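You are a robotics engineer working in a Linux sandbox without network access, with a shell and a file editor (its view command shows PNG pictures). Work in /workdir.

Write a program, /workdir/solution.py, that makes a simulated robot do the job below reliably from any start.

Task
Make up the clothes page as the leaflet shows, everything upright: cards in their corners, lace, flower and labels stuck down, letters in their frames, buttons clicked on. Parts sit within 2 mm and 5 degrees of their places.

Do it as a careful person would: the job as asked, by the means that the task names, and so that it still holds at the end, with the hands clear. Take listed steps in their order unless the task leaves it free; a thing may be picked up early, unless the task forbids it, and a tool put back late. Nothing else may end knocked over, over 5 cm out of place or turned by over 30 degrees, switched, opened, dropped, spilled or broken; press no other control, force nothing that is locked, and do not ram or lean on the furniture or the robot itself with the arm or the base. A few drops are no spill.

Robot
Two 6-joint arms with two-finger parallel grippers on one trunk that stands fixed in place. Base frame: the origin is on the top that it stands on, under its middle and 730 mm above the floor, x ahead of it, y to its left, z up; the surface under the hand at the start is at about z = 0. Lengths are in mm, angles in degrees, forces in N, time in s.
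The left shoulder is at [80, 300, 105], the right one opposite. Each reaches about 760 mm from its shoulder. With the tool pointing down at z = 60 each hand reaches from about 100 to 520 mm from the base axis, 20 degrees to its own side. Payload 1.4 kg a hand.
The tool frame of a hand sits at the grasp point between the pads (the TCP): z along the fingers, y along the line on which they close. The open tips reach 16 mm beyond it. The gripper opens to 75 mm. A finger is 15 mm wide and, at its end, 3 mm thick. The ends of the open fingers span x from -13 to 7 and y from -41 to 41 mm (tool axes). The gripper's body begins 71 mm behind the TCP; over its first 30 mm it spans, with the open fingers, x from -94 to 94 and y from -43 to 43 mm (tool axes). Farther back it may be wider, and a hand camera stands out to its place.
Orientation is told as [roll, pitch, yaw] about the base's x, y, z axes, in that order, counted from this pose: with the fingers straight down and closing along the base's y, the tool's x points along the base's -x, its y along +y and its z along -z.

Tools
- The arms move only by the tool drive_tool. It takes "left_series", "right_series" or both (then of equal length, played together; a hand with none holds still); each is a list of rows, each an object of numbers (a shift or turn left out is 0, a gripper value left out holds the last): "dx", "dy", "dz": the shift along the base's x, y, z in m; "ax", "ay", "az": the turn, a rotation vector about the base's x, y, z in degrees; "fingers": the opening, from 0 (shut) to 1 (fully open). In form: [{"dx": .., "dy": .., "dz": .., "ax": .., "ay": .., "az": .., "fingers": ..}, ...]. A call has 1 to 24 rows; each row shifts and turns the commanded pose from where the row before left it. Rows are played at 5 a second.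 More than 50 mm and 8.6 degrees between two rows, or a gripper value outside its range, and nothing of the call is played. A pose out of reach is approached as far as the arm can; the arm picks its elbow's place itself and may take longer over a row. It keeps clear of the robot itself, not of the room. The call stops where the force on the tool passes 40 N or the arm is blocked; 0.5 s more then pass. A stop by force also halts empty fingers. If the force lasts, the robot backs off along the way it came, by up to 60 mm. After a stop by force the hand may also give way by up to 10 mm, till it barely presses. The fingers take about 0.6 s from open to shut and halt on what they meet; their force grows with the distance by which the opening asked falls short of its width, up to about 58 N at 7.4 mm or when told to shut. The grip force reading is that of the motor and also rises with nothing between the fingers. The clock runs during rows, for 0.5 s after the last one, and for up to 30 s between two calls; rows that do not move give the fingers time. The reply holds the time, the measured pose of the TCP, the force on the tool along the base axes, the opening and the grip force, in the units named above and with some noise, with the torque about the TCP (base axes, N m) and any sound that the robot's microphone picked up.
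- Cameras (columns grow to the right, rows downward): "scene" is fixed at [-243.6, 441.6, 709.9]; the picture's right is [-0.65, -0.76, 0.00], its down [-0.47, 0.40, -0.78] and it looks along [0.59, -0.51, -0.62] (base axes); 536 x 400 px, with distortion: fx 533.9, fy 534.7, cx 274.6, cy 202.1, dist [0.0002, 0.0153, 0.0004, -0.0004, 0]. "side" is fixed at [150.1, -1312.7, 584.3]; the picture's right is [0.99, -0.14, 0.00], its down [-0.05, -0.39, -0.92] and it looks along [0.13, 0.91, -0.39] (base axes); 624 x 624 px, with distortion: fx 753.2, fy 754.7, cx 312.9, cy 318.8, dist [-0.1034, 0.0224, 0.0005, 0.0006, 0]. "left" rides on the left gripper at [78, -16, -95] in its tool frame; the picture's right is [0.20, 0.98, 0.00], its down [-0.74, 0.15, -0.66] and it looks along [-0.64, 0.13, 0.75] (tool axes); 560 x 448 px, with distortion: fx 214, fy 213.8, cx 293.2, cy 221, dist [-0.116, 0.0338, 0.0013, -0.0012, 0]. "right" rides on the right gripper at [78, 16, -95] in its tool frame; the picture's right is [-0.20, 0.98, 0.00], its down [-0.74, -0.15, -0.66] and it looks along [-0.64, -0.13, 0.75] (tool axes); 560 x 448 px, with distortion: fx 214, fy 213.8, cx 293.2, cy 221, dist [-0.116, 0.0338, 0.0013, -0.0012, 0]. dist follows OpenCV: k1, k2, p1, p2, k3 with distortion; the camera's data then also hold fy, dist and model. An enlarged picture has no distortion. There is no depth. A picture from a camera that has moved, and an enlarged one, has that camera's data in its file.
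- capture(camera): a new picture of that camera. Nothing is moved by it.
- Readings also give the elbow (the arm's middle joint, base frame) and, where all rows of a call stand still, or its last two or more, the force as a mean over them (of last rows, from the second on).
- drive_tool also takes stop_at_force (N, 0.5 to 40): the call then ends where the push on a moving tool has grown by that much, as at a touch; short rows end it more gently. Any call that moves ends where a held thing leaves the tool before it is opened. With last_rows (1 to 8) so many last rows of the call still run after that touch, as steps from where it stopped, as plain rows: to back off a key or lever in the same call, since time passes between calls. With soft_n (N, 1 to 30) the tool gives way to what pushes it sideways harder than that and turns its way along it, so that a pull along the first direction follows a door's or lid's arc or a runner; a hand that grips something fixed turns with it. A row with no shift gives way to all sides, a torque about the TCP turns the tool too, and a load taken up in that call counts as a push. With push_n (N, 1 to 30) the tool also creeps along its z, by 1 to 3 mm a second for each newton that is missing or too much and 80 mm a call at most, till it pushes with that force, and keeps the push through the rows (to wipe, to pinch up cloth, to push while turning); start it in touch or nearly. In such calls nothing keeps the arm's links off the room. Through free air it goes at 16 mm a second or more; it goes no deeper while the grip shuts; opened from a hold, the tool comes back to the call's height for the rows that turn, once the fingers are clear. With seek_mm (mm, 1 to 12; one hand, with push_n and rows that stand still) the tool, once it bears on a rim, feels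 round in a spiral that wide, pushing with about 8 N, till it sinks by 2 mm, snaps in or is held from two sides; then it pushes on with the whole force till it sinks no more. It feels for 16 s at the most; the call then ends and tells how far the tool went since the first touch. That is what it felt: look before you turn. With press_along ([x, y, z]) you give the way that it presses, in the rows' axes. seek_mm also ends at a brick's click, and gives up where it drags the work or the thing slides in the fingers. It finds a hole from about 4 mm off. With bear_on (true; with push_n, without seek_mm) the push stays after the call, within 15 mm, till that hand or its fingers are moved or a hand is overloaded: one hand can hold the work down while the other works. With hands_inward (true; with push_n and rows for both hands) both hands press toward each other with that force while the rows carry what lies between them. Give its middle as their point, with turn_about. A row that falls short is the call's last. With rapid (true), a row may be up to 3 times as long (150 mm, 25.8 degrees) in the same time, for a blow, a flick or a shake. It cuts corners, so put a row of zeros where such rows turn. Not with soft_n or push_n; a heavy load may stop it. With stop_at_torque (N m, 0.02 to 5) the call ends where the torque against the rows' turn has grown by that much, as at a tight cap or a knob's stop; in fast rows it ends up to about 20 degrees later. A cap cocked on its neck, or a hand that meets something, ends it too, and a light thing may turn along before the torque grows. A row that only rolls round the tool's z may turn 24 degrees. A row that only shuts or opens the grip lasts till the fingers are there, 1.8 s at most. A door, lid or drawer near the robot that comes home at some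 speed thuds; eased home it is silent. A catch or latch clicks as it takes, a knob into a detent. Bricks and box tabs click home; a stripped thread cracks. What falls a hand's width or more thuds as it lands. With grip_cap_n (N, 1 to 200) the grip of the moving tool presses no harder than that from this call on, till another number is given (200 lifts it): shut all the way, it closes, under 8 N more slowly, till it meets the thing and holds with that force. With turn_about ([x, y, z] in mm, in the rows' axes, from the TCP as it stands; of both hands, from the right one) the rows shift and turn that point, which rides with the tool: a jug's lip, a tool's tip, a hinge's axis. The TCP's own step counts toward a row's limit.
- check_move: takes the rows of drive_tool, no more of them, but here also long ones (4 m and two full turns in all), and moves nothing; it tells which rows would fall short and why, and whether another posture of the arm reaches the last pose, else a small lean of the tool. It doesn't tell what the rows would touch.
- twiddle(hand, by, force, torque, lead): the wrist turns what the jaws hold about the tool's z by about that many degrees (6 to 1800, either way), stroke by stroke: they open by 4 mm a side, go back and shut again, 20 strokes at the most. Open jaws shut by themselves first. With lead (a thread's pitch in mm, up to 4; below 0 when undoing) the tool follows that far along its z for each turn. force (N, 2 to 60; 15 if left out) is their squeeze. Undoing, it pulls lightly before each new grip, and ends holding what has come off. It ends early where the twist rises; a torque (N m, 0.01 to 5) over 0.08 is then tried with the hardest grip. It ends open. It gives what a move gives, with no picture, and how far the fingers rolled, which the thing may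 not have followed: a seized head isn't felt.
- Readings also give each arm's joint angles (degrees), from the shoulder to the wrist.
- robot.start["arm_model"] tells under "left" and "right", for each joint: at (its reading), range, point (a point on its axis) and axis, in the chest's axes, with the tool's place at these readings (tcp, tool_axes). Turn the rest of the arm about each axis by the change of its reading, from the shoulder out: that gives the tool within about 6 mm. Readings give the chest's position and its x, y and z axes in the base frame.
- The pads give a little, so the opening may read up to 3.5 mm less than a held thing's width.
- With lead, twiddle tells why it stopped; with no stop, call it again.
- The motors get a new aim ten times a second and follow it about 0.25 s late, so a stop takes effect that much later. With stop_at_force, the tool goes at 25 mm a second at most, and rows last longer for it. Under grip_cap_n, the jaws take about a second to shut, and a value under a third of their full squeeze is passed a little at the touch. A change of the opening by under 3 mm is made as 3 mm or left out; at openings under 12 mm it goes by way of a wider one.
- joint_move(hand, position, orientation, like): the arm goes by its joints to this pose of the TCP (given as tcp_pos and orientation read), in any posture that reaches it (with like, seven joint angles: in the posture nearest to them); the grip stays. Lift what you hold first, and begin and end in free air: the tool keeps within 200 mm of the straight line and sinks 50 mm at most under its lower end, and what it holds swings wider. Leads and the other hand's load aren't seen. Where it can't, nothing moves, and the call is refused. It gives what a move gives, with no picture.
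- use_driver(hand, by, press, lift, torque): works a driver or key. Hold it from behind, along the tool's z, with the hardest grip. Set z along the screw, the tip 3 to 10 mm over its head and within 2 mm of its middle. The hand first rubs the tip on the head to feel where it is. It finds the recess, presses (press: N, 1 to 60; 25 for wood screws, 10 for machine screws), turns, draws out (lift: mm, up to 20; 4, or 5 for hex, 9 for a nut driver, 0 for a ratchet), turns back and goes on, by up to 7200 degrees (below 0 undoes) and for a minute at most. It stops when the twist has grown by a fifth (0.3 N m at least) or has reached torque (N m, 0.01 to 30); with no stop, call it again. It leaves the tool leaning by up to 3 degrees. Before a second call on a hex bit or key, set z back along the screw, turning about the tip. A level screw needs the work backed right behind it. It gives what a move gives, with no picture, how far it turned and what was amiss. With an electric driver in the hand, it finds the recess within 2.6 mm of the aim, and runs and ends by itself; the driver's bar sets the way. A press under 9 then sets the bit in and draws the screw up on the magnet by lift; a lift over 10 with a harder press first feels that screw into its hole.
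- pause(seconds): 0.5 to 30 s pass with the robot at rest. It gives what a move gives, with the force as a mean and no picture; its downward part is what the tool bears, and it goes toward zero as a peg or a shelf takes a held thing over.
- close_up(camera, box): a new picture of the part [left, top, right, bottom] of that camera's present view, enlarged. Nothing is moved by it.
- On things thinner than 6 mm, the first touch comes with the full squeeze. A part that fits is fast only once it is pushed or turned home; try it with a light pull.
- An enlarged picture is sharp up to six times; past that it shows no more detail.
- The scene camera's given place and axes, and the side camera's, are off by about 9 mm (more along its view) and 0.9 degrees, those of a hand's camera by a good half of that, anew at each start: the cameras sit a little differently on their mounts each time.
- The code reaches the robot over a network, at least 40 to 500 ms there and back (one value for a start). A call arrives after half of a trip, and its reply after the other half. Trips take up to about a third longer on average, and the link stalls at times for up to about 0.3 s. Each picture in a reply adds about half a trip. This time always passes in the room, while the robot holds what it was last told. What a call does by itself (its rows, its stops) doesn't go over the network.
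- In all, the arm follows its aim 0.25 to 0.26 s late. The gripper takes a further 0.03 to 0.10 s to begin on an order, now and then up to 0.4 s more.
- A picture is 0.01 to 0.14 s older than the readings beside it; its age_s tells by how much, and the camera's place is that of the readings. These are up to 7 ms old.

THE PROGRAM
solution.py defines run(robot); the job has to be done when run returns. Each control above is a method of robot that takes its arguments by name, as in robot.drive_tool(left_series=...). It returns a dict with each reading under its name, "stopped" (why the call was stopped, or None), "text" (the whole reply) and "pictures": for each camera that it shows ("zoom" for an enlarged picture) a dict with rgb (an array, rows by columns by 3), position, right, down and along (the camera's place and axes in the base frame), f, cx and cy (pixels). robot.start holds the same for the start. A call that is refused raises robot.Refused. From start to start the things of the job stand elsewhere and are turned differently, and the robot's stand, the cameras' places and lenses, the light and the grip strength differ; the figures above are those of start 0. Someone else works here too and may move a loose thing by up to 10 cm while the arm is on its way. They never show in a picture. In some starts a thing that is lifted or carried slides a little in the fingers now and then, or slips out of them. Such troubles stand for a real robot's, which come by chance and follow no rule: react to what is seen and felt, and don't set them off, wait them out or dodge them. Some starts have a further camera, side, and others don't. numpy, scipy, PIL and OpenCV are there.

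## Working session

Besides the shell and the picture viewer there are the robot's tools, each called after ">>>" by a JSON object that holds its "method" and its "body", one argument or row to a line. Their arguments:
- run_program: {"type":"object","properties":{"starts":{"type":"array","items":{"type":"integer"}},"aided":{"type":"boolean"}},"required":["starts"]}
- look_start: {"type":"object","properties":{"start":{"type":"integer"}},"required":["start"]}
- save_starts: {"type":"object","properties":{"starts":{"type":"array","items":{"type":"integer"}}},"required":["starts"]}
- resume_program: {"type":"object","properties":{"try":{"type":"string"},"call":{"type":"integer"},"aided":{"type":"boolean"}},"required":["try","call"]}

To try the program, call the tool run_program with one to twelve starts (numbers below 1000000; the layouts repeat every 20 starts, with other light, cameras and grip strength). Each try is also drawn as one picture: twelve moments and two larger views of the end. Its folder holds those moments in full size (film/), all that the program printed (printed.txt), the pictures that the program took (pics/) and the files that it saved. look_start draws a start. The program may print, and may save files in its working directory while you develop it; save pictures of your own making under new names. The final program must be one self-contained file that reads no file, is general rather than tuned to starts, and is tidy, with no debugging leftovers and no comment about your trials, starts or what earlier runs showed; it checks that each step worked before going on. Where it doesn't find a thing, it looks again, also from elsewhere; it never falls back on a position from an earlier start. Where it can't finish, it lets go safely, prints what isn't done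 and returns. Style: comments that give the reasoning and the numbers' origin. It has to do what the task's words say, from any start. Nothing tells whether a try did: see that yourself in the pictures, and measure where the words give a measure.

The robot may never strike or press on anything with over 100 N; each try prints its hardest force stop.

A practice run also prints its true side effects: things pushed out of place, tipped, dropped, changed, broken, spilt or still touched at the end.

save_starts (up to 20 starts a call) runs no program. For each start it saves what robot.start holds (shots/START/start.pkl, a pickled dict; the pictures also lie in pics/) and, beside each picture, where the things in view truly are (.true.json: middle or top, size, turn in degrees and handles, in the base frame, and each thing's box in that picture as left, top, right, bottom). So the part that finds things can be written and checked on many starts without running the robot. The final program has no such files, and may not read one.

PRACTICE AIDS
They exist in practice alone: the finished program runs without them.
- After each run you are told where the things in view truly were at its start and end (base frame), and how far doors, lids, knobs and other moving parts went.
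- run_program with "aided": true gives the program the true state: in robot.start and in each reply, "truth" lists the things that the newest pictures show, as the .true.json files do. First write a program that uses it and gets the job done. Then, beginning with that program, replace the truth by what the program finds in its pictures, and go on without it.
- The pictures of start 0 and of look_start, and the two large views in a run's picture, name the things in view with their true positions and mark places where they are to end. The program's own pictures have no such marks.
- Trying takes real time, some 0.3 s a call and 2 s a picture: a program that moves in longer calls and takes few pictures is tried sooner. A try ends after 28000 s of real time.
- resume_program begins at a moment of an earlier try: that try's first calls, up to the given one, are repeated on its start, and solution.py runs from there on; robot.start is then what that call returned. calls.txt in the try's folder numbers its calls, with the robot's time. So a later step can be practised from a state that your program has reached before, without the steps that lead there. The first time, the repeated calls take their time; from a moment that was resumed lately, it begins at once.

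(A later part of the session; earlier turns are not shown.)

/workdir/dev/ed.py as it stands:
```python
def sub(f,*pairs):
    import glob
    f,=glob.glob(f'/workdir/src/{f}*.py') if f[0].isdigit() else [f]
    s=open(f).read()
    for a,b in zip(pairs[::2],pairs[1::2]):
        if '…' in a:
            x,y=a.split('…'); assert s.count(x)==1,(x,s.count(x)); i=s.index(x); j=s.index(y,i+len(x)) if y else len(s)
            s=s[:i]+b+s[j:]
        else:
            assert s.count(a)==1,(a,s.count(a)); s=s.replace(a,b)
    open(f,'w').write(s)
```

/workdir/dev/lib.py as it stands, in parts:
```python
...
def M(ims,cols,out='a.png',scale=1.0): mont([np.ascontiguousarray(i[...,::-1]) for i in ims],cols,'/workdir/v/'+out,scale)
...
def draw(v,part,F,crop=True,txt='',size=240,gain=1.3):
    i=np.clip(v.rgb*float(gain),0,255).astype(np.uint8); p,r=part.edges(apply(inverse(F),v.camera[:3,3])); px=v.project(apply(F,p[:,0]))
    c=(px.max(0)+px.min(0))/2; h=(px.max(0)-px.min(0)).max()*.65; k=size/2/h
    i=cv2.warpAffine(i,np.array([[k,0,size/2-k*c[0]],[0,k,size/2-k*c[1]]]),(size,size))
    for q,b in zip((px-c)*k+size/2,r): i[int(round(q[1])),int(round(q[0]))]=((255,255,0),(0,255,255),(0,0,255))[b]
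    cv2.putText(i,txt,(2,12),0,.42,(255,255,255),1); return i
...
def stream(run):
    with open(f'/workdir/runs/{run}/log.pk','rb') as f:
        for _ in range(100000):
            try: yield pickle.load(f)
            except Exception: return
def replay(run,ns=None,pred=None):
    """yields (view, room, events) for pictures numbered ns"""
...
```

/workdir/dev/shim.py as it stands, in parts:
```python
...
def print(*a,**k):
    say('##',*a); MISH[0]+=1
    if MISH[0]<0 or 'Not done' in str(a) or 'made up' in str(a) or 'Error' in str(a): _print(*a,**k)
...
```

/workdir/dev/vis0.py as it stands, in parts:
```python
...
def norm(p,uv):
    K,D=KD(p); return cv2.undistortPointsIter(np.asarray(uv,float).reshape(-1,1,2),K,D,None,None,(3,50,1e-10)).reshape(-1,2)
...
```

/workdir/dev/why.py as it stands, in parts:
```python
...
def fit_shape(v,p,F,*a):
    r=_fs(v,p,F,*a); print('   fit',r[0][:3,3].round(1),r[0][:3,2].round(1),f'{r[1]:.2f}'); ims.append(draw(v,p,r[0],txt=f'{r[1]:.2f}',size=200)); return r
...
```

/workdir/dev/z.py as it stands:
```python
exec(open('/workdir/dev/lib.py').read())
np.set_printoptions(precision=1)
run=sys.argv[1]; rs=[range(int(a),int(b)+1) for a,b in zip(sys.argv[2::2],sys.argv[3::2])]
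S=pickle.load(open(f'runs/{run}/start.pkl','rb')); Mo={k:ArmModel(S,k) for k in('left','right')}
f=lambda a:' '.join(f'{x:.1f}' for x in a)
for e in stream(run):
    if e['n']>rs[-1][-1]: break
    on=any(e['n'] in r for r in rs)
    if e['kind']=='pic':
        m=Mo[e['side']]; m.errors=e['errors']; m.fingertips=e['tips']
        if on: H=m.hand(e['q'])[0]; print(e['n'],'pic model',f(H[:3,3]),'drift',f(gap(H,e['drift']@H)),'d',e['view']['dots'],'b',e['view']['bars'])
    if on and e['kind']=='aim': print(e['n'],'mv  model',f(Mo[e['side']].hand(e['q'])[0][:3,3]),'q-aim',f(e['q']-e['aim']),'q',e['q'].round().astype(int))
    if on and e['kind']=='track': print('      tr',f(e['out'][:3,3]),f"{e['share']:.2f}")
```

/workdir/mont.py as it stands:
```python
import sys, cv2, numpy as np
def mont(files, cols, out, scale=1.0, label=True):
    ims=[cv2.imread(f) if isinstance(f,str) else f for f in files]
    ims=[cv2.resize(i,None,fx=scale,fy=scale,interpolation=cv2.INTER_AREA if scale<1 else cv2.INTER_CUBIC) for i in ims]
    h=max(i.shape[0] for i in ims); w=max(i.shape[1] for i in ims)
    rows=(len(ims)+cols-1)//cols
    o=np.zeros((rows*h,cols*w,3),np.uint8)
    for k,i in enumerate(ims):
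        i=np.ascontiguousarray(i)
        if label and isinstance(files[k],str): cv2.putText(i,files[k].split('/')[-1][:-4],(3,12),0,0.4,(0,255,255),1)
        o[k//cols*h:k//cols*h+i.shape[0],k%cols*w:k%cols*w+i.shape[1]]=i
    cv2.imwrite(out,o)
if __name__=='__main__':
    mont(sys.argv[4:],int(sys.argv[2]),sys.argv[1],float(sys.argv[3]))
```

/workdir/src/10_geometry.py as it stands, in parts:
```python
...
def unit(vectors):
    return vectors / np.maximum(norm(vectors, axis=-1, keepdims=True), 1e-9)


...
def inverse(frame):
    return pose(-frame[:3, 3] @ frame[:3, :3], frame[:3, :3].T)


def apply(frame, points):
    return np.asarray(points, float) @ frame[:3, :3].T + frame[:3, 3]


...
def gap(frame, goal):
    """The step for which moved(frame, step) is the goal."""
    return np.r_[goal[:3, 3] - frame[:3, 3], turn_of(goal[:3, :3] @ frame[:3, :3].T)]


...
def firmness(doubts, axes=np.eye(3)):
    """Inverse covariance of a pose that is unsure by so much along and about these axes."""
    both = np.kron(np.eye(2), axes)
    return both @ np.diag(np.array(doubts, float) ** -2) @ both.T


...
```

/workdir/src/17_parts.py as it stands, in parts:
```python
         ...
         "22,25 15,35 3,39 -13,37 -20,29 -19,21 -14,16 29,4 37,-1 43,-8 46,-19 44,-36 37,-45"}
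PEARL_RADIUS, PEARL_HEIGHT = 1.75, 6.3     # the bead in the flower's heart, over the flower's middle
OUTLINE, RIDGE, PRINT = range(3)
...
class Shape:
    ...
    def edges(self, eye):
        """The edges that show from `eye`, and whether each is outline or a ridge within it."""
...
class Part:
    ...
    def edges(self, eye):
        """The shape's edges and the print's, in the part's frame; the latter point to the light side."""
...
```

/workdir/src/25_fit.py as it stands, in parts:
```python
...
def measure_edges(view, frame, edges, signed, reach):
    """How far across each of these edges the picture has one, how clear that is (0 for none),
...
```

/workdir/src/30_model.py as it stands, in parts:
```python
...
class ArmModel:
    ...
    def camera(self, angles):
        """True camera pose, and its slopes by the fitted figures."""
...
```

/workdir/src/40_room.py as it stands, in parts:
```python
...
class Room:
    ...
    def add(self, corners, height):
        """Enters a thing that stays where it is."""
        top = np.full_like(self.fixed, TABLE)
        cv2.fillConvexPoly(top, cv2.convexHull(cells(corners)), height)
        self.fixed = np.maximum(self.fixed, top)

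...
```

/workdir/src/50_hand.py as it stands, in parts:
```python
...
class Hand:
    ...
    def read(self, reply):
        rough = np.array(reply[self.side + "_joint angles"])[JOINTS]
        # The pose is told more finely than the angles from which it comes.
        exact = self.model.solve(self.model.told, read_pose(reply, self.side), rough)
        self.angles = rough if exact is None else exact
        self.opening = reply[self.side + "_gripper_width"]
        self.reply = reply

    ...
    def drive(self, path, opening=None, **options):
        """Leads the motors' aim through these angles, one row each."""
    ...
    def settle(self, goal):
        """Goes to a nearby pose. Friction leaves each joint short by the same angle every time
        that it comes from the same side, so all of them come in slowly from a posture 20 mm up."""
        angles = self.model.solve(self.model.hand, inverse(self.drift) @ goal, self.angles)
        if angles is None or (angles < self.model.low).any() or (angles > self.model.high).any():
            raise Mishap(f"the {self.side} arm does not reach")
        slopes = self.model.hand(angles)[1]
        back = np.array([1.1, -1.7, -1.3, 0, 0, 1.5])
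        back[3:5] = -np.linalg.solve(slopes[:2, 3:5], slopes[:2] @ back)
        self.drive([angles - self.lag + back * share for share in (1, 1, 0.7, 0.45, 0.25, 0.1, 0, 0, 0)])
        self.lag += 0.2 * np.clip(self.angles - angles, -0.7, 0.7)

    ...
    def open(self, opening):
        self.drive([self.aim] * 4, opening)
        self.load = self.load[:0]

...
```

```bash
cd /workdir && cat src/42_find.py; cat show dev/lib.py
```

```text
# ---------------------------------------------------------------------------------------------
# Finding parts
# ---------------------------------------------------------------------------------------------

MAT_TINT, TABLE_TINT = np.array([-0.21, -0.01]), np.array([0.07, -0.16])
POOR_FIT, FAIR_FIT, GOOD_FIT = 0.5, 0.6, 0.85      # shares of a part's edges that the picture has


def is_bare(colours):
    """Whether a colour is the mat's, the table's or a blend of the two."""
    tints, span = tint_of(colours) - MAT_TINT, TABLE_TINT - MAT_TINT
    return norm(tints - np.clip(tints @ span / (span @ span), -0.1, 1.1)[..., None] * span, axis=-1) < 0.055


def opened(mask, radius):
    return cv2.morphologyEx(np.uint8(mask), cv2.MORPH_OPEN, disc(radius))


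def candidates(view, room, spot):
    """Yields (part, point on a line of sight) where a wide picture may show a missing part.
    Parts that the caller finds meanwhile are left out from then on."""
    pitch = 1.5
    grid = sheet(spot[:2] - (220, 180), spot[:2] + (220, 180), pitch)
    colours, seen = view.sample(grid)
    colours = blur(colours, 0.7)
    eye = view.camera[:3, 3]
    usable = ((cv2.erode(np.uint8(seen), disc(10 / pitch), borderValue=0) > 0) & (unit(eye - grid)[..., 2] > 0.64)
              & (under(room.clutter, eye + (grid - eye) * (1 - TABLE / eye[2])) < TABLE + 25))

    def free():
        mask = np.zeros(seen.shape, np.uint8)
        for part in room.parts:
            if part.pose is not None and norm(part.pose[:3, 3] - spot) < 280:
                shadow = (view.on_level(view.project(part.corners()), 0) - grid[0, 0])[:, :2] / pitch
                cv2.fillConvexPoly(mask, cv2.convexHull(np.int32(np.clip(shadow, -999, 999))), 1)
        return cv2.dilate(mask, disc(2)) == 0

    # Flat parts are islands on the mat. Sides and stands add to their size; a grey one's rim fades into the mat.
    things = seen & free() & (under(room.floor, grid) == MAT) & (likeness(colours, MAT_TINT) < 0.1)
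    for outline in cv2.findContours(opened(things, 3), cv2.RETR_EXTERNAL, cv2.CHAIN_APPROX_SIMPLE)[0]:
        middle, sides, _ = cv2.minAreaRect(outline)
        x, y = np.clip(np.int32(middle), 0, np.subtract(seen.shape[::-1], 1))
        island = cv2.erode(cv2.fillPoly(np.zeros(seen.shape, np.uint8), [outline], 1), disc(2)) > 0
        extras = {part: np.sort(sides)[::-1] * pitch - part.size[:2] for part in room.parts if part.is_flat}
        fitting = [part for part, extra in extras.items() if -11 < extra.min() and extra.max() < 22]
        for part in sorted(fitting, key=lambda part: colour_gap(part, colours[island]))[:2]:
            if part.pose is None and (usable & free())[y, x]:
                yield part, grid[y, x]

    # The others are spots of their own tint, outside any card that isn't known yet.
    usable &= opened(things, 19 / pitch) == 0
    missing = {tuple(part.tint): part for part in room.parts if part.pose is None and not part.is_flat}
    spots = []
    for part in missing.values():
        like = np.float32(likeness(colours, part.tint) * (seen & free()))
        strength = blur(like, 4 / pitch) - blur(like, 12 / pitch)
        peaks = usable & (strength == cv2.dilate(strength, disc(9))) & (strength > 0.3)
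        spots += [(strength[y, x], y, x, tuple(part.tint)) for y, x in np.argwhere(peaks)]
    for _, y, x, tint in sorted(spots, reverse=True)[:16]:
        part = next((part for part in room.parts if part.pose is None and tuple(part.tint) == tint), None)
        if part and free()[y, x]:
            yield part, grid[y, x]


def colour_gap(part, colours):
    """How unlike a part these colours are on average; shade counts little."""
    mean = colours.reshape(-1, 3).mean(axis=0)
    return np.hypot(norm(tint_of(mean) - part.tint), 0.2 * (mean.mean() - part.shade))


def face_points(part, share):
    """A grid on the middle of a part's top."""
    half = part.size[:2] / 2 * share
    return sheet(-half, half, half.min() / 6, part.size[2] / 2).reshape(-1, 3)


def foot_of(part, frame):
    return part.corners(frame)[:, 2].min()


def lies(part, leaning):
    """Turns in which a part may lie, one for each way that it can look."""
    if part.is_flat:
        # Until its print is known, a part counts as laid out for the reader, give or take 90 degrees.
        limit = 180 if len(part.marks) else 90
        tips = [rot(*(tip * way), 0) for tip in (8, 20) for way in circle(4)] if leaning else [np.eye(3)]
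        return [rot(0, 0, yaw) @ tip for yaw in range(-limit, limit, 3) for tip in tips]
    # A button on its side may rest on its rim, some degrees off level.
    tips = (15, 30, 45, 60, 75) if leaning else {"flower": (0,), "tile": (0, 90), "button": (0, 83, 90)}[part.kind]
    return [rot(0, 0, yaw) @ rot(tip, 0, 0) for tip in tips
            for yaw in range(0, {0: 1 if part.shape.is_round else 90, 90: 180}.get(tip, 360), 6 + 4 * leaning)]


def recognise(view, room, part, point, reach, on_stand):
    """The pose of a part that lies somewhere within `reach` of a line of sight, or None."""
    pixel = view.project(point)
    ground = np.concatenate([view.on_level(pixel, height) for height in (8, TABLE)])
    levels = {STAND} if on_stand else {*under(room.floor, ground), *under(view.relief, ground)}
    uneven = np.ptp(under(view.relief, ground.mean(axis=0) + sheet((-1, -1), (1, 1), 0.2) * (reach + part.size[0] / 2)))
    plain = part if part.kind != "tile" else part.unlettered()
    best, quality, to_beat = None, 0.0, 0.0
    for leaning in (False, True):
        frames = [pose(view.on_level(pixel, level - foot_of(part, pose(axes=axes)))[0], axes)
                  for level in levels for axes in lies(part, leaning)]
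        ties = loosely(part, 0.5 if on_stand else 3, 10 if leaning else 0.3)
        found = search_shape(view, plain, frames, reach)
        flat, on_side = ([pair for pair in found if (abs(pair[1][2, 2]) > 0.7) == way] for way in (True, False))
        for score, frame in flat[:6 if part.is_flat else 4] + on_side[:4]:
            if on_stand:
                frame = slid(view, frame, STAND - foot_of(part, frame))
            # The page's wooden stops have a button's colour and width.
            if part.kind == "button" and under(room.floor, slid(view, frame, 3 - frame[2, 3])[:3, 3]) == STOP_HEIGHT:
                continue
            frame, share = fit_shape(view, plain, frame, ties)
            # A tile on its side can have the outline of one that lies flat; a legible letter settles it.
            merit = score * share * (1.4 if part.kind == "tile" and read_letter(view, part, frame) is not None else 1)
            # A leaning pose has more ways to fit, so it has to fit clearly better.
            if merit > max(quality, to_beat):
                best, quality = frame, merit
        if on_stand or not uneven or not 0.15 < quality < (0.75 if part.kind == "tile" else 0.55):
            break
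        to_beat = 1.45 * quality
    if quality < 0.35 or not has_colour_of(view, room, part, best):
        return None
    return set_down(view, plain, best, on_stand)


def has_colour_of(view, room, part, frame):
    """Whether what fills this outline is in full view, and more like this part than like another."""
    if part.is_flat:
        points = face_points(part, 0.9)
    else:
        edges, roles = part.shape.edges(apply(inverse(frame), view.camera[:3, 3]))
        points = (edges[:, 0] - 1.5 * edges[:, 2])[roles == OUTLINE]
    colours, seen = view.sample(apply(frame, points))
    shown = seen & view.reaches(apply(frame, points))
    rivals = [other for other in room.parts if other.kind == part.kind or not (part.is_flat or other.is_flat)]
    if seen.mean() < 0.85 or shown.mean() < 0.3:
        return False
    colours = colours[shown]
    if not part.is_flat:
        # Shaded sides lose much of their colour, so the more vivid half counts.
        vividness = norm(tint_of(colours), axis=1)
        colours = colours[vividness >= np.median(vividness)]
    limits = [0.13 if part.is_flat else 0.35] + [colour_gap(other, colours) for other in rivals]
    return colour_gap(part, colours) <= min(limits)


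def loosely(part, height, tilt):
    """Ties for a fit. Of the flower only the pearl is fitted, which tells no turn and no distance."""
    return firmness([5, 5, 0.05, 0.01, 0.01, 0.01] if part.kind == "flower" else [5, 5, height, tilt, tilt, 8])


def slid(view, frame, rise):
    """The frame slid along its line of sight till it is that much higher."""
    sight = view.camera[:3, 3] - frame[:3, 3]
    return moved(frame, sight * rise / sight[2])


def set_down(view, part, frame, on_stand):
    """Size tells distance only to a few millimetres, so the part is slid along the line of
    sight onto the nearest thing that can bear it."""
    levels = np.unique(STAND if on_stand else under(view.relief, frame[:3, 3] + sheet((-6, -6), (6, 6), 3)))
    rise = min(levels - foot_of(part, frame), key=abs)
    return frame if abs(rise) > 8 else fit_shape(view, part, slid(view, frame, rise), loosely(part, 0.1, 0.3))[0]


def track(view, part, frame, stiffness, turns=(), reach=0):
    """A part's pose near a known one, and the share of its edges that fit there. If they fit
    badly, it is also sought within `reach`, turned by each of `turns`."""
    part = part if part.top_known else part.unlettered()
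    best, most = fit_shape(view, part, frame, stiffness)
    if reach and most < GOOD_FIT:
        frames = [moved(frame, np.r_[0, 0, 0, turn]) for turn in turns]
        for _, nearest in search_shape(view, part, frames, reach)[:4]:
            found, share = fit_shape(view, part, nearest, stiffness, frame)
            # Among so many poses one will fit by chance, so it has to fit clearly better.
            if share > max(FAIR_FIT, most + 0.1):
                best, most = found, share
    return best, most


def seated(part):
    """A part's pose, made level at the height of its place."""
    return pose((*part.pose[:2, 3], part.place[2, 3]), rot(0, 0, np.arctan2(*part.pose[1::-1, 0]) / DEGREE))


def check_place(view, part):
    """The pose of a part that was last seen at its place; None if it doesn't show there."""
    if part.pose is None or not part.top_known or norm((part.pose - part.place)[:3, 3]) > 5:
        return None
    frame, share = track(view, part, seated(part), loosely(part, 0.1, 0.3), np.outer((-4, 0, 4), UP), 3)
    if part.kind == "card":
        frame, share = track(view, part, frame, loosely(part, 0.1, 2))     # it may ride on a corner's rim
    return frame if share > (0.8 if part.tumbles else 0.65) else None


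def find_top(view, part):
    """Turns the pose of a tile or button within its outline to suit the face that shows.
    Gives False if no face shows well enough to tell."""
    frame = part.pose if view.facing(part.pose) > 0 else part.pose @ pose(axes=rot(180, 0, 0))
    points = apply(frame, face_points(part, 0.6 if part.kind == "tile" else 0.42))
    colours, seen = view.sample(points)
    seen &= view.reaches(points)
    if view.facing(frame) < 0.25 or seen.mean() < 0.6:
        return False
    dark, middle, light = np.percentile(colours[seen].mean(axis=1), (6, 50, 94))
    if part.kind == "tile":
        lettered = read_letter(view, part, frame)
        if lettered is None and light - dark > 0.35:
            return False
        underside, frame = lettered is None, frame if lettered is None else lettered
    else:
        underside = middle - dark > 0.25      # the socket is a dark hole
    part.pose = frame @ pose(axes=rot(180 * underside, 0, 0))
    return True
#!/usr/bin/env python
# usage: sh run n n n [run n ...] [w=420] [c=3]
exec(open('/workdir/dev/lib.py').read())
A=[a for a in sys.argv[1:] if '=' not in a]; O=dict(a.split('=') for a in sys.argv[1:] if '=' in a); R={}
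for a in A:
    if '_' in a: r=R.setdefault(a,[])
    else: r.append(int(a))
M([shot(v,ev,int(O.get('w',420)),float(O.get('g',1.25))) for run,ns in R.items() for v,room,ev in replay(run,ns)],int(O.get('c',3)))
import os
os.environ['OMP_NUM_THREADS']=os.environ['OPENBLAS_NUM_THREADS']='1'
import sys, glob, pickle, time, json; sys.path[:0]=['/workdir/dev','/workdir']
for f in sorted(glob.glob('/workdir/src/*.py')): exec(compile(open(f).read(),f,'exec'))
from mont import mont
for f in glob.glob('/workdir/v/a.png'): os.remove(f)
from vis0 import grid as gridlab, save, load
np.set_printoptions(precision=2, suppress=True, linewidth=170)
def start(i): return pickle.load(open(f'/workdir/shots/{i}/start.pkl','rb'))
def orth(v,F,x0,x1,y0,y1,res,step=None,lab=1,gain=1):
    o=cv2.remap(v.rgb,np.float32(v.project(apply(F,sheet((x0,y0),(x1,y1),res)[::-1]))),None,cv2.INTER_CUBIC)
    o=np.clip(o*float(gain),0,255).astype(np.uint8)
    return gridlab(o,x0,y1,res,step,lab) if step else o
def M(ims,cols,out='a.png',scale=1.0): mont([np.ascontiguousarray(i[...,::-1]) for i in ims],cols,'/workdir/v/'+out,scale)
def views7():
    log=load('007_start0'); S=start(0); E=pickle.load(open('/workdir/dev/err0.pkl','rb')); V={}; models={}
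    for s in E: models[s]=ArmModel(S,s); models[s].errors=E[s]
    for k,e in enumerate(log):
        if e['kind']!='pic': continue
        m=models[e['side']]; q=m.solve(m.told,camera_pose(e['pic'])@inverse(m.mount),e['q']); c,sl=m.camera(q); v=View(e['pic'],c)
        v.n=fit_dots(v,find_dots(v,104),np.linalg.inv(m.scatter(sl))); v.e=e; V[k]=v
        if e['tag']=='n': last=v
        elif not v.n and last.n: v.camera=last.camera
    return V,models
def getview(e):
    v=View.__new__(View); v.__dict__.update(e['view']); v.rgb=cv2.imdecode(v.rgb,1); v.clear=np.ones(v.rgb.shape[:2],np.uint8); v.e=e; v.relief=FLOOR; return v
FLOOR=Room([]).floor
S10=(1,2,6,7,9,12,14,16,18)
def pics(run,*t): return [getview(e) for e in load(run) if e['kind']=='pic' and tuple(e['tag'][:len(t)])==t]
def truth(s):
    T=pickle.load(open(f'/workdir/runs/010_start{s}/start.pkl','rb'))['truth']; Y=[t for t in T if t['name']=='style card'][0]['centre'][1]-205
    return [dict(t,p=np.array([Y-t['centre'][1],t['centre'][0]-336.5,t['centre'][2]-22.])) for t in T]
def prepared(run):
    V=pics(run); W={}; Tp={}
    for side in ('left','right'):
        mine=[v for v in V if v.e['side']==side]
        t=[v for v in mine if v.e['tag']==('tips',)][0]; Tp[side]=measure_fingertips(t,t.e['tips'],t.e['w'])
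        for v in mine: v.tips=Tp[side]; hide_gripper(v,Tp[side],v.e['w'])
        w=np.median([page_white(v) for v in mine if v.e['tag']==('cal',) and v.dots],axis=0)
        for v in mine: v.white=w
    return V
NAMES='outfit floral style brands lace flower grey red black C L O T H E S'.split()
def draw(v,part,F,crop=True,txt='',size=240,gain=1.3):
    i=np.clip(v.rgb*float(gain),0,255).astype(np.uint8); p,r=part.edges(apply(inverse(F),v.camera[:3,3])); px=v.project(apply(F,p[:,0]))
    c=(px.max(0)+px.min(0))/2; h=(px.max(0)-px.min(0)).max()*.65; k=size/2/h
    i=cv2.warpAffine(i,np.array([[k,0,size/2-k*c[0]],[0,k,size/2-k*c[1]]]),(size,size))
    for q,b in zip((px-c)*k+size/2,r): i[int(round(q[1])),int(round(q[0]))]=((255,255,0),(0,255,255),(0,0,255))[b]
    cv2.putText(i,txt,(2,12),0,.42,(255,255,255),1); return i
def cached():
    f='/tmp/v10.pkl'
    if not os.path.exists(f): pickle.dump({s:[(v.tips,v.white) for v in prepared(f'010_start{s}')] for s in S10},open(f,'wb'))
    C=pickle.load(open(f,'rb'))
    for s in S10:
        V=pics(f'010_start{s}')
        for v,(t,w) in zip(V,C[s]):
            v.tips,v.white=t,w
            if v.e['tag'][0]!='cal': hide_gripper(v,t,v.e['w'])
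        yield s,V,truth(s)
def stream(run):
    with open(f'/workdir/runs/{run}/log.pk','rb') as f:
        for _ in range(100000):
            try: yield pickle.load(f)
            except Exception: return
def replay(run,ns=None,pred=None):
    """yields (view, room, events) for pictures numbered ns"""
    P=kit(); room=Room(P); cur=None; ev=[]
    def make():
        v=getview(cur); hide_gripper(v,cur['tips'],cur['w']); v.n=cur['n']
        for p,F in zip(P,cur['poses']): p.pose=F
        v.part=None
        for e in ev:
            v.part=p=[p for p in P if p.name==e['part']][0]
            if e['marks'] is not None: p.marks=e['marks']
            p.top_known=e.get('top',True)
        v.relief=room.heights(v.part); return v,room,ev
    ok=lambda: cur is not None and (ns is None or cur['n'] in ns) and (pred is None or pred(cur,ev))
    for e in stream(run):
        if e['kind']=='room': room.fixed,room.clutter=np.float32(e['fixed']),np.float32(e['clutter'])
        if e['kind'] in('rec','track'): ev.append(e)
        if e['kind']=='pic':
            if ok(): yield make()
            cur,ev=e,[]
            if ns is not None and e['n']>max(ns): return
    if ok(): yield make()
def shot(v,ev,w=420,gain=1.25):
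    i=np.clip(v.rgb*gain,0,255).astype(np.uint8); k=w/i.shape[1]; i=cv2.resize(i,None,fx=k,fy=k,interpolation=cv2.INTER_AREA)
    for e in ev[-1:]:
        F=e['out'] if e['out'] is not None else e['args'][0] if e['kind']=='track' else None
        if F is not None:
            p,r=v.part.edges(apply(inverse(F),v.camera[:3,3]))
            for q in (v.project(apply(F,p[:,0]))+.5)*k-.5:
                x,y=np.int32(np.round(q))
                if 0<=x<i.shape[1] and 0<=y<i.shape[0]: i[y,x]=(255,255,0) if e['out'] is not None else (255,0,0)
    cv2.putText(i,f'{v.n} {v.part.name if v.part else ""}',(2,12),0,.45,(0,255,255),1); return i
```

```bash
cd /workdir && cat > dev/fl.py <<'E'
exec(open('/workdir/dev/lib.py').read())
ims=[]
for run in sys.argv[1:]:
    row=[]
    for v,room,ev in replay(run,pred=lambda c,ev: ev and ev[-1]['part']=='flower' and ev[-1]['kind']=='track' and 24<c['w']<28):
        e=ev[-1]; row.append(draw(v,v.part,e['out'],txt=f"{run[9:]} {v.n} "+' '.join(f"{x['share']:.2f}" for x in ev),size=250,gain=1.2))
    ims+=row[-4:]
M(ims,4)
E
python dev/fl.py 020_start23 020_start25 020_start27 020_start30
```

```text
(no output)
```

View /workdir/v/a.png

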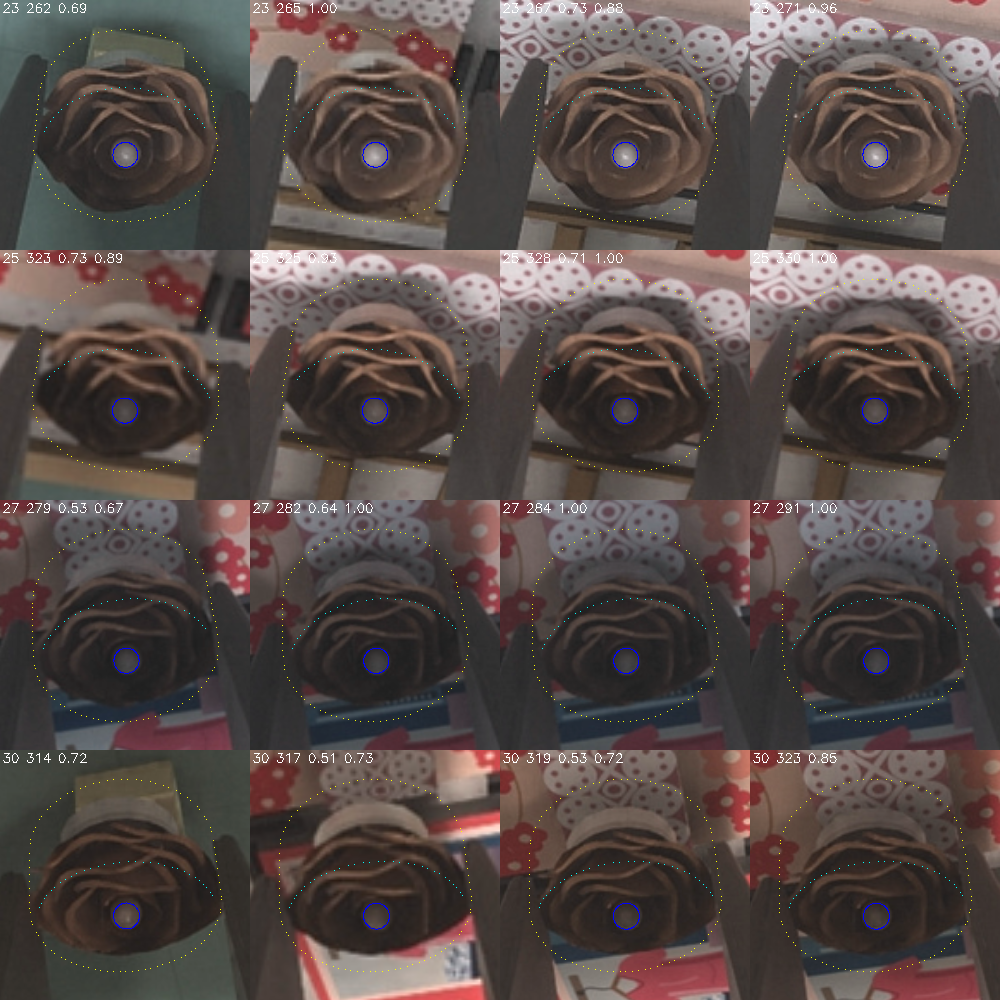

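```bash
cd /workdir && cat > dev/slides.py <<'E'
exec(open('/workdir/dev/lib.py').read())
np.set_printoptions(precision=1)
for run in sorted(sum((glob.glob(f'runs/{a}_*') for a in sys.argv[1:]),[])):
    run=run[5:]; ev=[]; pic=None
    for e in stream(run):
        if e['kind']=='pic': pic=e; ev=[]
        if e['kind']=='track':
            ev.append(e)
            if len(e['args'])==4 and e['args'][3]==12:
                g=e['args'][0]; d=gap(g,e['out']); C=pic['view']['camera']; H=C@pic['tips']
                if e['share']-norm(d)/130>max(.6,ev[0]['share']+.05):
                    s=unit(g[:3,3]-C[:3,3]); al=d[:3]@s; R=H[:3,:3].T
                    print(run[:3],run[9:],e['n'],e['part'][:9],f"{ev[0]['share']:.2f} {e['share']:.2f} along {al:.1f} acr {norm(d[:3]-al*s):.1f}",np.r_[R@d[:3],R@d[3:]][[0,2,4]])
E
python dev/slides.py 020 | cut -c5- | sed 's/  */ /g'
```

```text
23 267 flower 0.73 0.88 along -3.9 acr 0.2 [ 2.5 -3. -0. ]
23 882 button 2 0.71 0.86 along 1.3 acr 0.2 [-0.6 1.2 2.3]
23 932 button 3 0.81 0.90 along 1.7 acr 0.1 [-1. 1.4 2.2]
25 323 flower 0.73 0.89 along -4.7 acr 0.3 [ 2.9 -3.7 -0. ]
25 328 flower 0.71 1.00 along -4.5 acr 0.2 [ 2.6 -3.6 -0. ]
25 485 letter L 0.85 0.95 along -2.4 acr 0.1 [ 1.4 -1.9 1.7]
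25 737 button 3 0.78 0.98 along 1.7 acr 0.2 [-0.8 1.4 4. ]
26 708 button 4 0.70 0.89 along 2.1 acr 0.2 [-1.1 1.9 1.9]
26 710 button 4 0.78 0.95 along 0.2 acr 0.1 [-0.2 0.1 -3.3]
26 714 button 4 0.68 0.92 along 2.0 acr 0.3 [-0.9 1.8 3.5]
27 279 flower 0.53 0.67 along -5.4 acr 0.3 [ 3.3 -4.3 -0. ]
27 282 flower 0.64 1.00 along -6.7 acr 0.4 [ 4. -5.3 -0. ]
27 752 button 2 0.82 0.93 along 1.7 acr 0.1 [-0.9 1.5 5.1]
30 317 flower 0.51 0.73 along -4.4 acr 0.4 [ 2.8 -3.3 -0. ]
30 319 flower 0.53 0.72 along -4.6 acr 0.2 [ 2.8 -3.6 -0. ]
36 786 button 2 0.81 0.98 along 0.9 acr 0.2 [-0.4 0.8 8.4]
```

```bash
cd /workdir; cat > /tmp/fr.py <<'E'
exec(open('/workdir/dev/lib.py').read())
np.set_printoptions(precision=1)
for s in (23,25,26,27,30,39):
    o=[]
    for v,room,ev in replay(f'020_start{s}',pred=lambda c,ev: ev and ev[-1]['part']=='flower' and ev[-1]['kind']=='track'):
        e=ev[0]; F,_=fit_shape(v,v.part,e['out'],firmness([9,9,.01,.01,.01,.01])); E,r=v.part.edges(apply(inverse(F),v.camera[:3,3]))
        f,c,sh=measure_edges(v,F,E[r==PRINT],True,.6)
        if len(o)<5: o.append(1); print(s,v.n,int(v.e['w']),f"{e['share']:.2f}",' '.join(f'{int(round(x*10)):2d}' if k>.1 else ' .' for x,k in zip(f[::8],c[::8])),f'{c.mean():.2f}')
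E
python /tmp/fr.py; ./lg 020_start30 255 305 ' press '
```

```text
23 259 39 1.00 -2 -2 -2 -2 -3 -1 -2 -2 -2 -2 -1 -1 -1 -2 -2 0.91
23 262 25 0.69 -1 -2 -3 -5  2  0 -2 -5 -3 -2 -1  0  0  0 -1 0.88
23 265 25 1.00 -1 -2 -2 -2 -3  0  1 -3 -2 -2 -1 -1  0  0  0 0.89
23 267 25 0.73 -1 -2 -2 -3 -4  0 -2 -4 -4 -2 -2 -1 -1  0 -1 0.88
23 271 25 0.96 -2 -1 -2 -2 -2 -2 -1 -3 -3 -2 -2 -2 -2 -1 -1 0.90
25 294 39 0.68  3 -2 -2  . -7 -4 -3 -2  0  0  0 -1 -1 -1 -2 0.77
25 297 25 0.63  2 -1  6 -8 -5 -3 -1 -1  1  0  0 -1 -2 -4 -6 0.81
25 300 25 0.72 -2 -1  3  2 -5 -5 -3 -1  0  1  0 -1 -1 -3 -4 0.74
25 302 25 0.50  3  4  . -7 -6 -3 -1  0  1  1  0  0 -2 -4 -6 0.81
25 305 25 0.48  . -6  5  2 -6 -4 -2  0  0  0  0  0 -2 -4 -5 0.75
26 265 38 0.65 -3 -2 -1 -1 -1 -1 -3 -3 -1 -2 -3  0 -2 -3 -4 0.86
26 269 25 0.55  0  0  0  0 -1 -3 -4 -6  5  1  5 -5 -2 -2 -1 0.83
26 272 25 0.64  0  1  1 -1 -1 -1 -4  5  3  4  5 -4 -3 -1  0 0.82
26 274 25 0.54  0  0  0 -1 -2 -5 -6  .  7  6 -6 -4 -2 -1  0 0.69
26 276 25 0.57  0  0  0 -1 -2 -4 -6  .  1  8 -6 -4 -2 -1  0 0.76
27 271 38 0.51 -1 -1  0 -1 -3 -4 -4 -6 -5 -5 -5 -3 -2 -1 -1 0.81
27 274 26 0.53 -1  0  0  0 -1 -2 -4 -5  0  0  0 -7 -5 -2 -2 0.82
27 277 26 0.78 -1  1  0  0 -1  0 -3 -2  .  6 -4  3 -2 -1 -1 0.78
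27 279 26 0.53  0  0  0 -1 -2 -2 -4  .  .  4  4 -5 -2 -1  0 0.72
27 282 26 0.64 -1 -1 -1 -1 -1 -2 -2 -4 -4  4 -4 -3 -2 -1 -1 0.85
30 305 39 0.65 -1  0  0 -1 -2 -3 -3 -4 -1 -3  2 -3 -3 -2 -2 0.86
30 314 25 0.72  0  0  0  0 -1 -3 -4 -6  0  0  . -5 -3 -2 -1 0.84
30 317 25 0.51  0  0 -2 -2 -3 -3 -5 -8 -5 -3 -3 -4 -1 -1 -1 0.81
30 319 25 0.53  0  0 -1 -2 -3 -4 -5 -6  . -5 -3 -3 -2 -1 -1 0.82
30 323 25 0.85 -2 -2 -2 -2 -2 -2 -3 -3 -2 -2 -2 -2 -2 -2 -2 0.86
39 283 37 0.54  0  0  0 -1 -2 -3 -4 -4  5 -6 -6 -4 -3 -2 -1 0.87
39 289 25 0.49 -7 -8 -7 -6 -5 -3 -2  0  0  0  0 -2 -2 -4 -6 0.89
39 292 25 0.39 -1 -1 -3 -5 -8 -6 -7 -8 -8 -4 -3 -3 -1  0  0 0.78
39 305 39 0.69 -1  3  3 -5 -3 -3 -1  0  0  1  0 -1 -2 -3 -5 0.83
39 308 25 0.65  3  5  3 -6 -5 -3 -1  0  0  0  0  0 -2 -3 -4 0.76
 257 watch [-0.5 5 34.8 0.1 0 0] dots 71
 259 watch [-0.2 -3.4 1 -0.6 0.7 -0.2] dots 38
 263 lower 9.3 F [-1.38, -0.11, 4.82] at [-308.1 -78.8 5.8]
 265 ## lace: it sits so in the fingers that they would touch down first
 268 id lace [-310.3 -78.9 7.1] 8 -> [-310 -78.6 5 0 -0.1 -0.1] True d0 b21
 268 MOVE lace left tilt 20 20 idx 1 3 11 0 slack 6.0 6.0 final
 273 shut 19.1 13.7
 277 watch [0.6 5.1 37.8 0.2 -0.5 0] dots 71
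 279 watch [0.8 -1.8 4.7 -0.2 0.5 -0.2] dots 43
 283 watch [0.7 0.6 8.5 0.7 -0.8 0] dots 47
 284 lower 12.5 F [-0.63, 0.29, 0.28] at [31.5 25.3 8.9]
 291 lower 9.1 F [-0.03, -0.54, 0.36] at [36.6 26.6 13.8]
 298 id lace [30.8 26.8 8.9] 8 -> [29.9 26.8 7 0 -0.1 0] True d32 b0
 298 PLACED lace [0.9 0.8 0 0 0 0] t 231.2
 301 id flower [-194.5 -79.2 11] 8 -> [-194.7 -79.7 11 0 0 0] True d0 b0
 302 MOVE flower right tilt 15 15 idx 0 1 10 0 slack 6.0 6.0 final
 305 track flower [0.1 0.7 0 0 0 0] 0.65 d0 b47
```

```bash
cd /workdir && sed -i 's/PEARL_RADIUS, PEARL_HEIGHT = 1.75/PEARL_RADIUS, PEARL_HEIGHT = 1.95/' src/17_parts.py; for s in 23 25 26 27 30 36 38 39; do echo $s $(grep -E "PLACED (lace|flower|.* label)" runs/020_start$s/log.txt | head -5| sed 's/.*\[//; s/\].*//' | awk '{printf "(%s %s %s) ",$1,$2,$6}'); done; python dev/z.py 020_start30 255 259 273 298 | cut -c1-90
```

```text
23 (-0.1 0. -0.) (0.2 0. -0.) (0.3 -0.1 0.2) (-0.1 0.1 -0.1)
25 (-0.9 0.1 0.4) (0.2 -0.4 -0.1) (-0. -0.3 0.1) (0.1 -0. 0.1)
26 (-0.4 0.6 0.3) (0.6 0.3 0.1) (0.4 0.2 -0.3) (0.1 -0.6 -0.) (-0. -0.2 0.)
27 (0.1 0.5 -0.) (-0. 0.1 -0.1) (-0.4 -0.6 0.1) (-0.9 -0.8 -0.2)
30 (0.9 0.8 -0.) (-0.8 0.6 -0.2) (-0.8 0.7 -0.3) (0.1 -1.3 -0.2)
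36 (0.1 0.1 -0.3) (0.2 0.7 -0.1) (-0.4 -0.2 -0.1) (-0.4 -0.4 -0.4) (-0.5 -0.5 -0.6)
38 (0.4 -0.4 -0.1) (0.4 -0.3 -0.2) (0.3 0.5 0.3) (-0.9 -0.7 -0.1) (1. -0.7 -0.1)
39 (0.6 0.2 -0.2) (0.5 0.4 -0.1) (0.1 0.2 0.1) (-0.8 -0.6 0.1) (-0. -0.5 0.1)
255 mv  model -309.3 -79.2 38.1 q-aim -0.5 0.9 0.4 -0.3 0.0 -0.2 q [ 12 -17 129  63  71 -7
256 mv  model 32.0 29.9 41.9 q-aim -0.3 0.7 -0.9 -0.2 -0.3 -0.3 q [ 52  48  46  67  78 -36
257 pic model 32.0 30.0 41.8 drift -0.9 1.0 -0.8 0.1 0.2 0.2 d 71 b 16
      tr 28.5 31.0 41.8 0.98
258 mv  model 31.1 23.5 7.9 q-aim 0.2 0.1 0.6 -0.4 0.4 0.4 q [ 53  46  56  60  78 -35]
259 pic model 31.1 23.5 7.9 drift 0.2 -0.9 -0.8 0.1 0.2 -0.0 d 38 b 0
      tr 28.8 22.6 8.0 0.96
273 mv  model -307.4 -79.7 5.9 q-aim -0.1 0.4 0.2 -0.1 0.2 0.1 q [ 13 -16 135  54  71 -76]
274 pic model -307.4 -79.7 5.9 drift 0.4 0.4 0.2 0.1 -0.2 -0.1 d 0 b 29
      tr -309.3 -79.2 5.0 0.99
275 mv  model -307.6 -80.0 40.0 q-aim -0.0 0.6 0.7 -0.6 -0.0 -0.1 q [ 13 -17 128  63  71 -
276 mv  model 32.8 29.8 46.2 q-aim -0.4 0.8 -2.0 0.6 -0.6 -0.5 q [ 52  48  45  68  78 -36]
277 pic model 32.8 29.9 46.2 drift -0.9 1.2 -0.3 0.1 0.1 0.2 d 71 b 18
      tr 29.6 31.1 44.8 0.96
278 mv  model 32.0 25.1 13.3 q-aim 0.1 0.3 -0.2 -0.0 0.4 0.3 q [ 53  47  54  61  78 -36]
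279 pic model 32.0 25.1 13.3 drift 0.1 -1.0 -0.6 0.1 0.2 0.0 d 43 b 0
      tr 29.8 24.2 11.7 0.97
280 mv  model 30.7 26.4 17.0 q-aim 0.1 -0.9 0.6 -0.2 0.5 0.5 q [ 52  45  57  58  78 -35]
281 mv  model 31.3 26.2 17.7 q-aim 0.1 -1.0 0.5 -0.0 0.3 0.4 q [ 52  45  57  59  78 -36]
282 mv  model 31.7 27.2 16.8 q-aim 0.1 -0.9 0.4 -0.1 0.4 0.4 q [ 52  45  57  59  78 -36]
283 pic model 31.7 27.2 16.8 drift 0.2 -0.7 -0.1 0.1 0.2 0.0 d 47 b 0
      tr 29.7 26.6 15.5 0.96
284 mv  model 31.2 26.0 9.1 q-aim 0.1 -1.0 0.6 -0.3 0.2 0.2 q [ 52  46  57  59  78 -36]
285 mv  model 30.9 24.7 5.5 q-aim 0.1 -3.7 -1.4 -2.1 -0.5 0.1 q [ 52  46  57  59  78 -36]
286 mv  model 32.6 27.0 9.7 q-aim -0.0 0.3 -0.2 0.8 0.1 0.1 q [ 52  46  56  59  78 -36]
287 mv  model 32.8 27.4 10.1 q-aim -0.1 0.3 -0.4 0.8 0.0 0.1 q [ 52  46  56  59  78 -36]
288 mv  model 32.7 27.0 44.2 q-aim 0.1 -0.6 0.5 -0.5 0.0 0.1 q [ 52  48  45  68  78 -36]
289 mv  model 33.0 27.3 44.8 q-aim 0.0 -0.4 0.1 -0.2 0.0 0.1 q [ 52  48  45  69  78 -36]
290 mv  model 35.7 26.9 16.2 q-aim 0.2 -0.3 0.0 -0.1 0.4 0.5 q [ 53  46  55  59  78 -35]
291 mv  model 36.3 27.3 13.9 q-aim -0.0 -1.3 0.7 -0.7 0.1 0.2 q [ 53  46  55  59  78 -35]
292 mv  model 35.7 25.0 8.5 q-aim 0.1 -3.0 -2.7 -1.3 -0.6 0.1 q [ 53  48  54  61  78 -35]
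293 mv  model 36.4 25.8 11.3 q-aim 0.1 0.5 -0.3 1.0 0.2 0.1 q [ 53  47  54  60  78 -35]
294 mv  model 34.5 25.3 44.5 q-aim -0.0 -1.2 1.7 -1.0 0.1 0.1 q [ 53  48  44  69  78 -35]
296 mv  model -6.5 28.8 20.3 q-aim 0.1 0.3 0.8 -1.0 -0.4 -0.5 q [ 46  44  58  76  90 110]
297 pic model -6.6 28.7 20.3 drift 0.4 -1.5 -0.7 -0.1 0.1 -0.1 d 76 b 24
298 pic model -6.6 28.7 20.3 drift 0.3 -1.5 -0.6 -0.2 0.1 -0.1 d 32 b 0
      tr 29.9 26.8 7.0 0.87
```

```bash
cd /workdir && python - <<'E'
exec(open('/workdir/dev/ed.py').read())
sub('50','''        back = np.array([1.1, -1.7, -1.3, 0, 0, 1.5])''','''        back = np.array([1.2, -2.5, -1.5, 0, 0, 1.5])''',
'''        self.drive([angles - self.lag + back * share for share in (1, 1, 0.7, 0.45, 0.25, 0.1, 0, 0, 0)])
''','''        ramp = angles - self.lag + np.outer((1, 0.7, 0.45, 0.27, 0.15, 0.06, 0, 0, 0), back)
        self.drive([*np.linspace(self.aim, ramp[0], int(abs(ramp[0] - self.aim).max() / 3.5) + 2)[1:], ramp[0], *ramp])
''','posture 20 mm up','posture 25 mm up')
E
cat > /tmp/tl.py <<'E'
exec(open('/workdir/dev/lib.py').read())
run=sys.argv[1]; last=None
for e in stream(run):
    if e['kind']=='pic' and e['truth']:
        s=[(t['name'][:6],*t['centre'],[v for k,v in t.items() if 'turn' in k or 'yaw' in k]) for t in e['truth'] if t['name'] in sys.argv[2:]]
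        if len(s)==len(sys.argv)-2 and s!=last: print(e['n'],s); last=s
E
python /tmp/tl.py 020_start30 "lace trim" "floral card" | tail -8
```

```text
267 [('floral', 363.0, -99.0, 25.0, [-90.0]), ('lace t', 258.0, 240.0, 27.0, [-90.0])]
277 [('floral', 363.0, -99.0, 25.0, [-90.0]), ('lace t', 369.0, -99.0, 67.0, [-90.0])]
279 [('floral', 363.0, -99.0, 25.0, [-90.0]), ('lace t', 362.0, -100.0, 34.0, [-90.0])]
283 [('floral', 363.0, -99.0, 25.0, [-90.0]), ('lace t', 364.0, -99.0, 38.0, [-90.0])]
297 [('floral', 364.0, -100.0, 25.0, [-90.0]), ('lace t', 364.0, -100.0, 29.0, [-90.0])]
323 [('floral', 364.0, -100.0, 24.0, [-90.0]), ('lace t', 362.0, -102.0, 29.0, [-90.0])]
330 [('floral', 364.0, -99.0, 25.0, [-90.0]), ('lace t', 362.0, -102.0, 29.0, [-90.0])]
915 [('floral', 364.0, -99.0, 25.0, [-90.0]), ('lace t', 362.0, -102.0, 29.0, [-91.0])]
```

View /workdir/runs/020_start30/end.png

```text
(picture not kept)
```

```bash
cd /workdir; cat > /tmp/sl.py <<'E'
exec(open('/workdir/dev/lib.py').read())
np.set_printoptions(precision=1)
for run in sorted(sum((glob.glob(f'runs/{a}_*') for a in sys.argv[1:]),[])):
    run=run[5:]; seen=set()
    for e in stream(run):
        if e['kind']=='pic': pic=e
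        if e['kind']=='track' and len(e['args'])==2 and pic['w']<59:
            g=e['args'][0]; d=gap(g,e['out']); C=pic['view']['camera']; H=C@pic['tips']
            s=unit(g[:3,3]-C[:3,3]); al=d[:3]@s; R=H[:3,:3].T; r=np.r_[R@d[:3],R@d[3:]]
            if (norm(d[:3]-al*s)>.6 or abs(r[4])>1.5 or abs(al)>1) and e['part'] not in seen:
                seen.add(e['part']); print(run[9:],e['n'],e['part'][:9],f"{e['share']:.2f} along {al:.1f} acr {norm(d[:3]-al*s):.1f}",r[[0,1,2,4]])
E
python /tmp/sl.py 020 013| sed 's/  */ /g'; ./lg 020_start38 765 779 ' press |track'; ./lg 020_start30 925 952 ' press '
```

```text
20 882 outfit ca 0.98 along 0.0 acr 0.0 [-0. -0. 0. 1.6]
20 884 style car 0.96 along 0.0 acr 0.1 [0. 0.1 0. 1.5]
20 886 brands ca 0.95 along 0.0 acr 0.1 [0.1 0. 0. 2.1]
22 849 floral ca 0.93 along 0.0 acr 0.1 [0.1 0. 0. 1.8]
23 958 floral ca 0.90 along 0.0 acr 0.0 [-0. -0. 0. 2.]
23 966 brands ca 0.87 along 0.0 acr 0.1 [0. 0. 0. 1.8]
25 813 brands ca 0.77 along 0.0 acr 0.1 [0. 0. 0. 1.9]
26 721 button 4 0.61 along 0.5 acr 0.9 [-1. 0.1 -0. -0.5]
26 732 floral ca 0.86 along 0.0 acr 0.1 [ 0.1 -0. 0. 1.5]
26 738 brands ca 0.87 along -0.0 acr 0.1 [0.1 0.1 0. 2. ]
30 154 outfit ca 0.82 along -0.4 acr 0.7 [-0.3 -0. -0.7 -1.9]
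30 351 grey labe 0.95 along -0.0 acr 0.8 [0.7 0.1 0.4 0.3]
36 867 floral ca 0.92 along 0.0 acr 0.1 [0.1 0. 0. 1.6]
36 873 style car 0.96 along 0.0 acr 0.1 [0.1 0.1 0. 1.5]
38 822 style car 0.90 along 0.0 acr 0.1 [0.1 0.1 0. 2.3]
38 824 brands ca 0.84 along 0.0 acr 0.1 [-0.1 0. 0. 1.6]
39 874 style car 0.96 along 0.0 acr 0.2 [0.1 0.1 0. 2. ]
39 876 brands ca 0.78 along 0.1 acr 0.2 [-0.2 0.1 0. 1.8]
 767 watch [0.5 -0.6 1.2 -1.2 -0.6 -0.2] dots 41
 770 text ['heard: snap'] None
 776 id button 2 [85.9 5.6 4.8] 8 -> [85.9 5.5 5 0 0 72] True d0 b0
 776 PLACED button 2 [-0.1 -0.5 0 0 0 72] t 1382.6
 779 id button 3 [186.5 -174.1 -17] 8 -> [187.3 -174 -17 0 0 3.4] True d0 b0
 779 FAILED button 3 [101.3 -140 -22 0 0 3.4] t 1387.7
 927 id button 4 [258.4 -151.2 -17] 8 -> [259.3 -151 -17 0.1 0 -4.6] True d0 b0
 927 MOVE button 4 right tilt -25 -25 idx 0 2 67 7 slack 2.0 6.0 final
 931 track button 4 [0.4 -0.9 0 0 0 7.9] 0.75 d0 b27
 933 shut 0.0 40.8
 935 ## button 4: the fingers closed to 0.0 mm on its 16.0 mm
 938 id button 4 [259.7 -151.8 -17] 8 -> [254.7 -151.5 -17 0 0 -3.3] True d0 b0
 938 MOVE button 4 right tilt -15 -15 idx 0 3 69 7 slack 2.0 6.0 final
 941 track button 4 [-0.4 0.1 0 0 0 -3.8] 0.89 d0 b30
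 943 shut 0.0 39.9
 945 ## button 4: the fingers closed to 0.0 mm on its 16.0 mm
 949 id button 4 [254.3 -151.3 -17] 8 -> [251.2 -150.3 -17 0 0 -4.5] True d0 b0
 949 FAILED button 4 [165.2 -76.3 -22 0 0 -4.5] t 1669.3
 952 id button 4 [251.2 -150.3 -17] 8 -> [251.2 -150.3 -17 0 0 -6.3] True d0 b0
 952 FAILED button 4 [165.2 -76.3 -22 0 0 -6.3] t 1673.7
```

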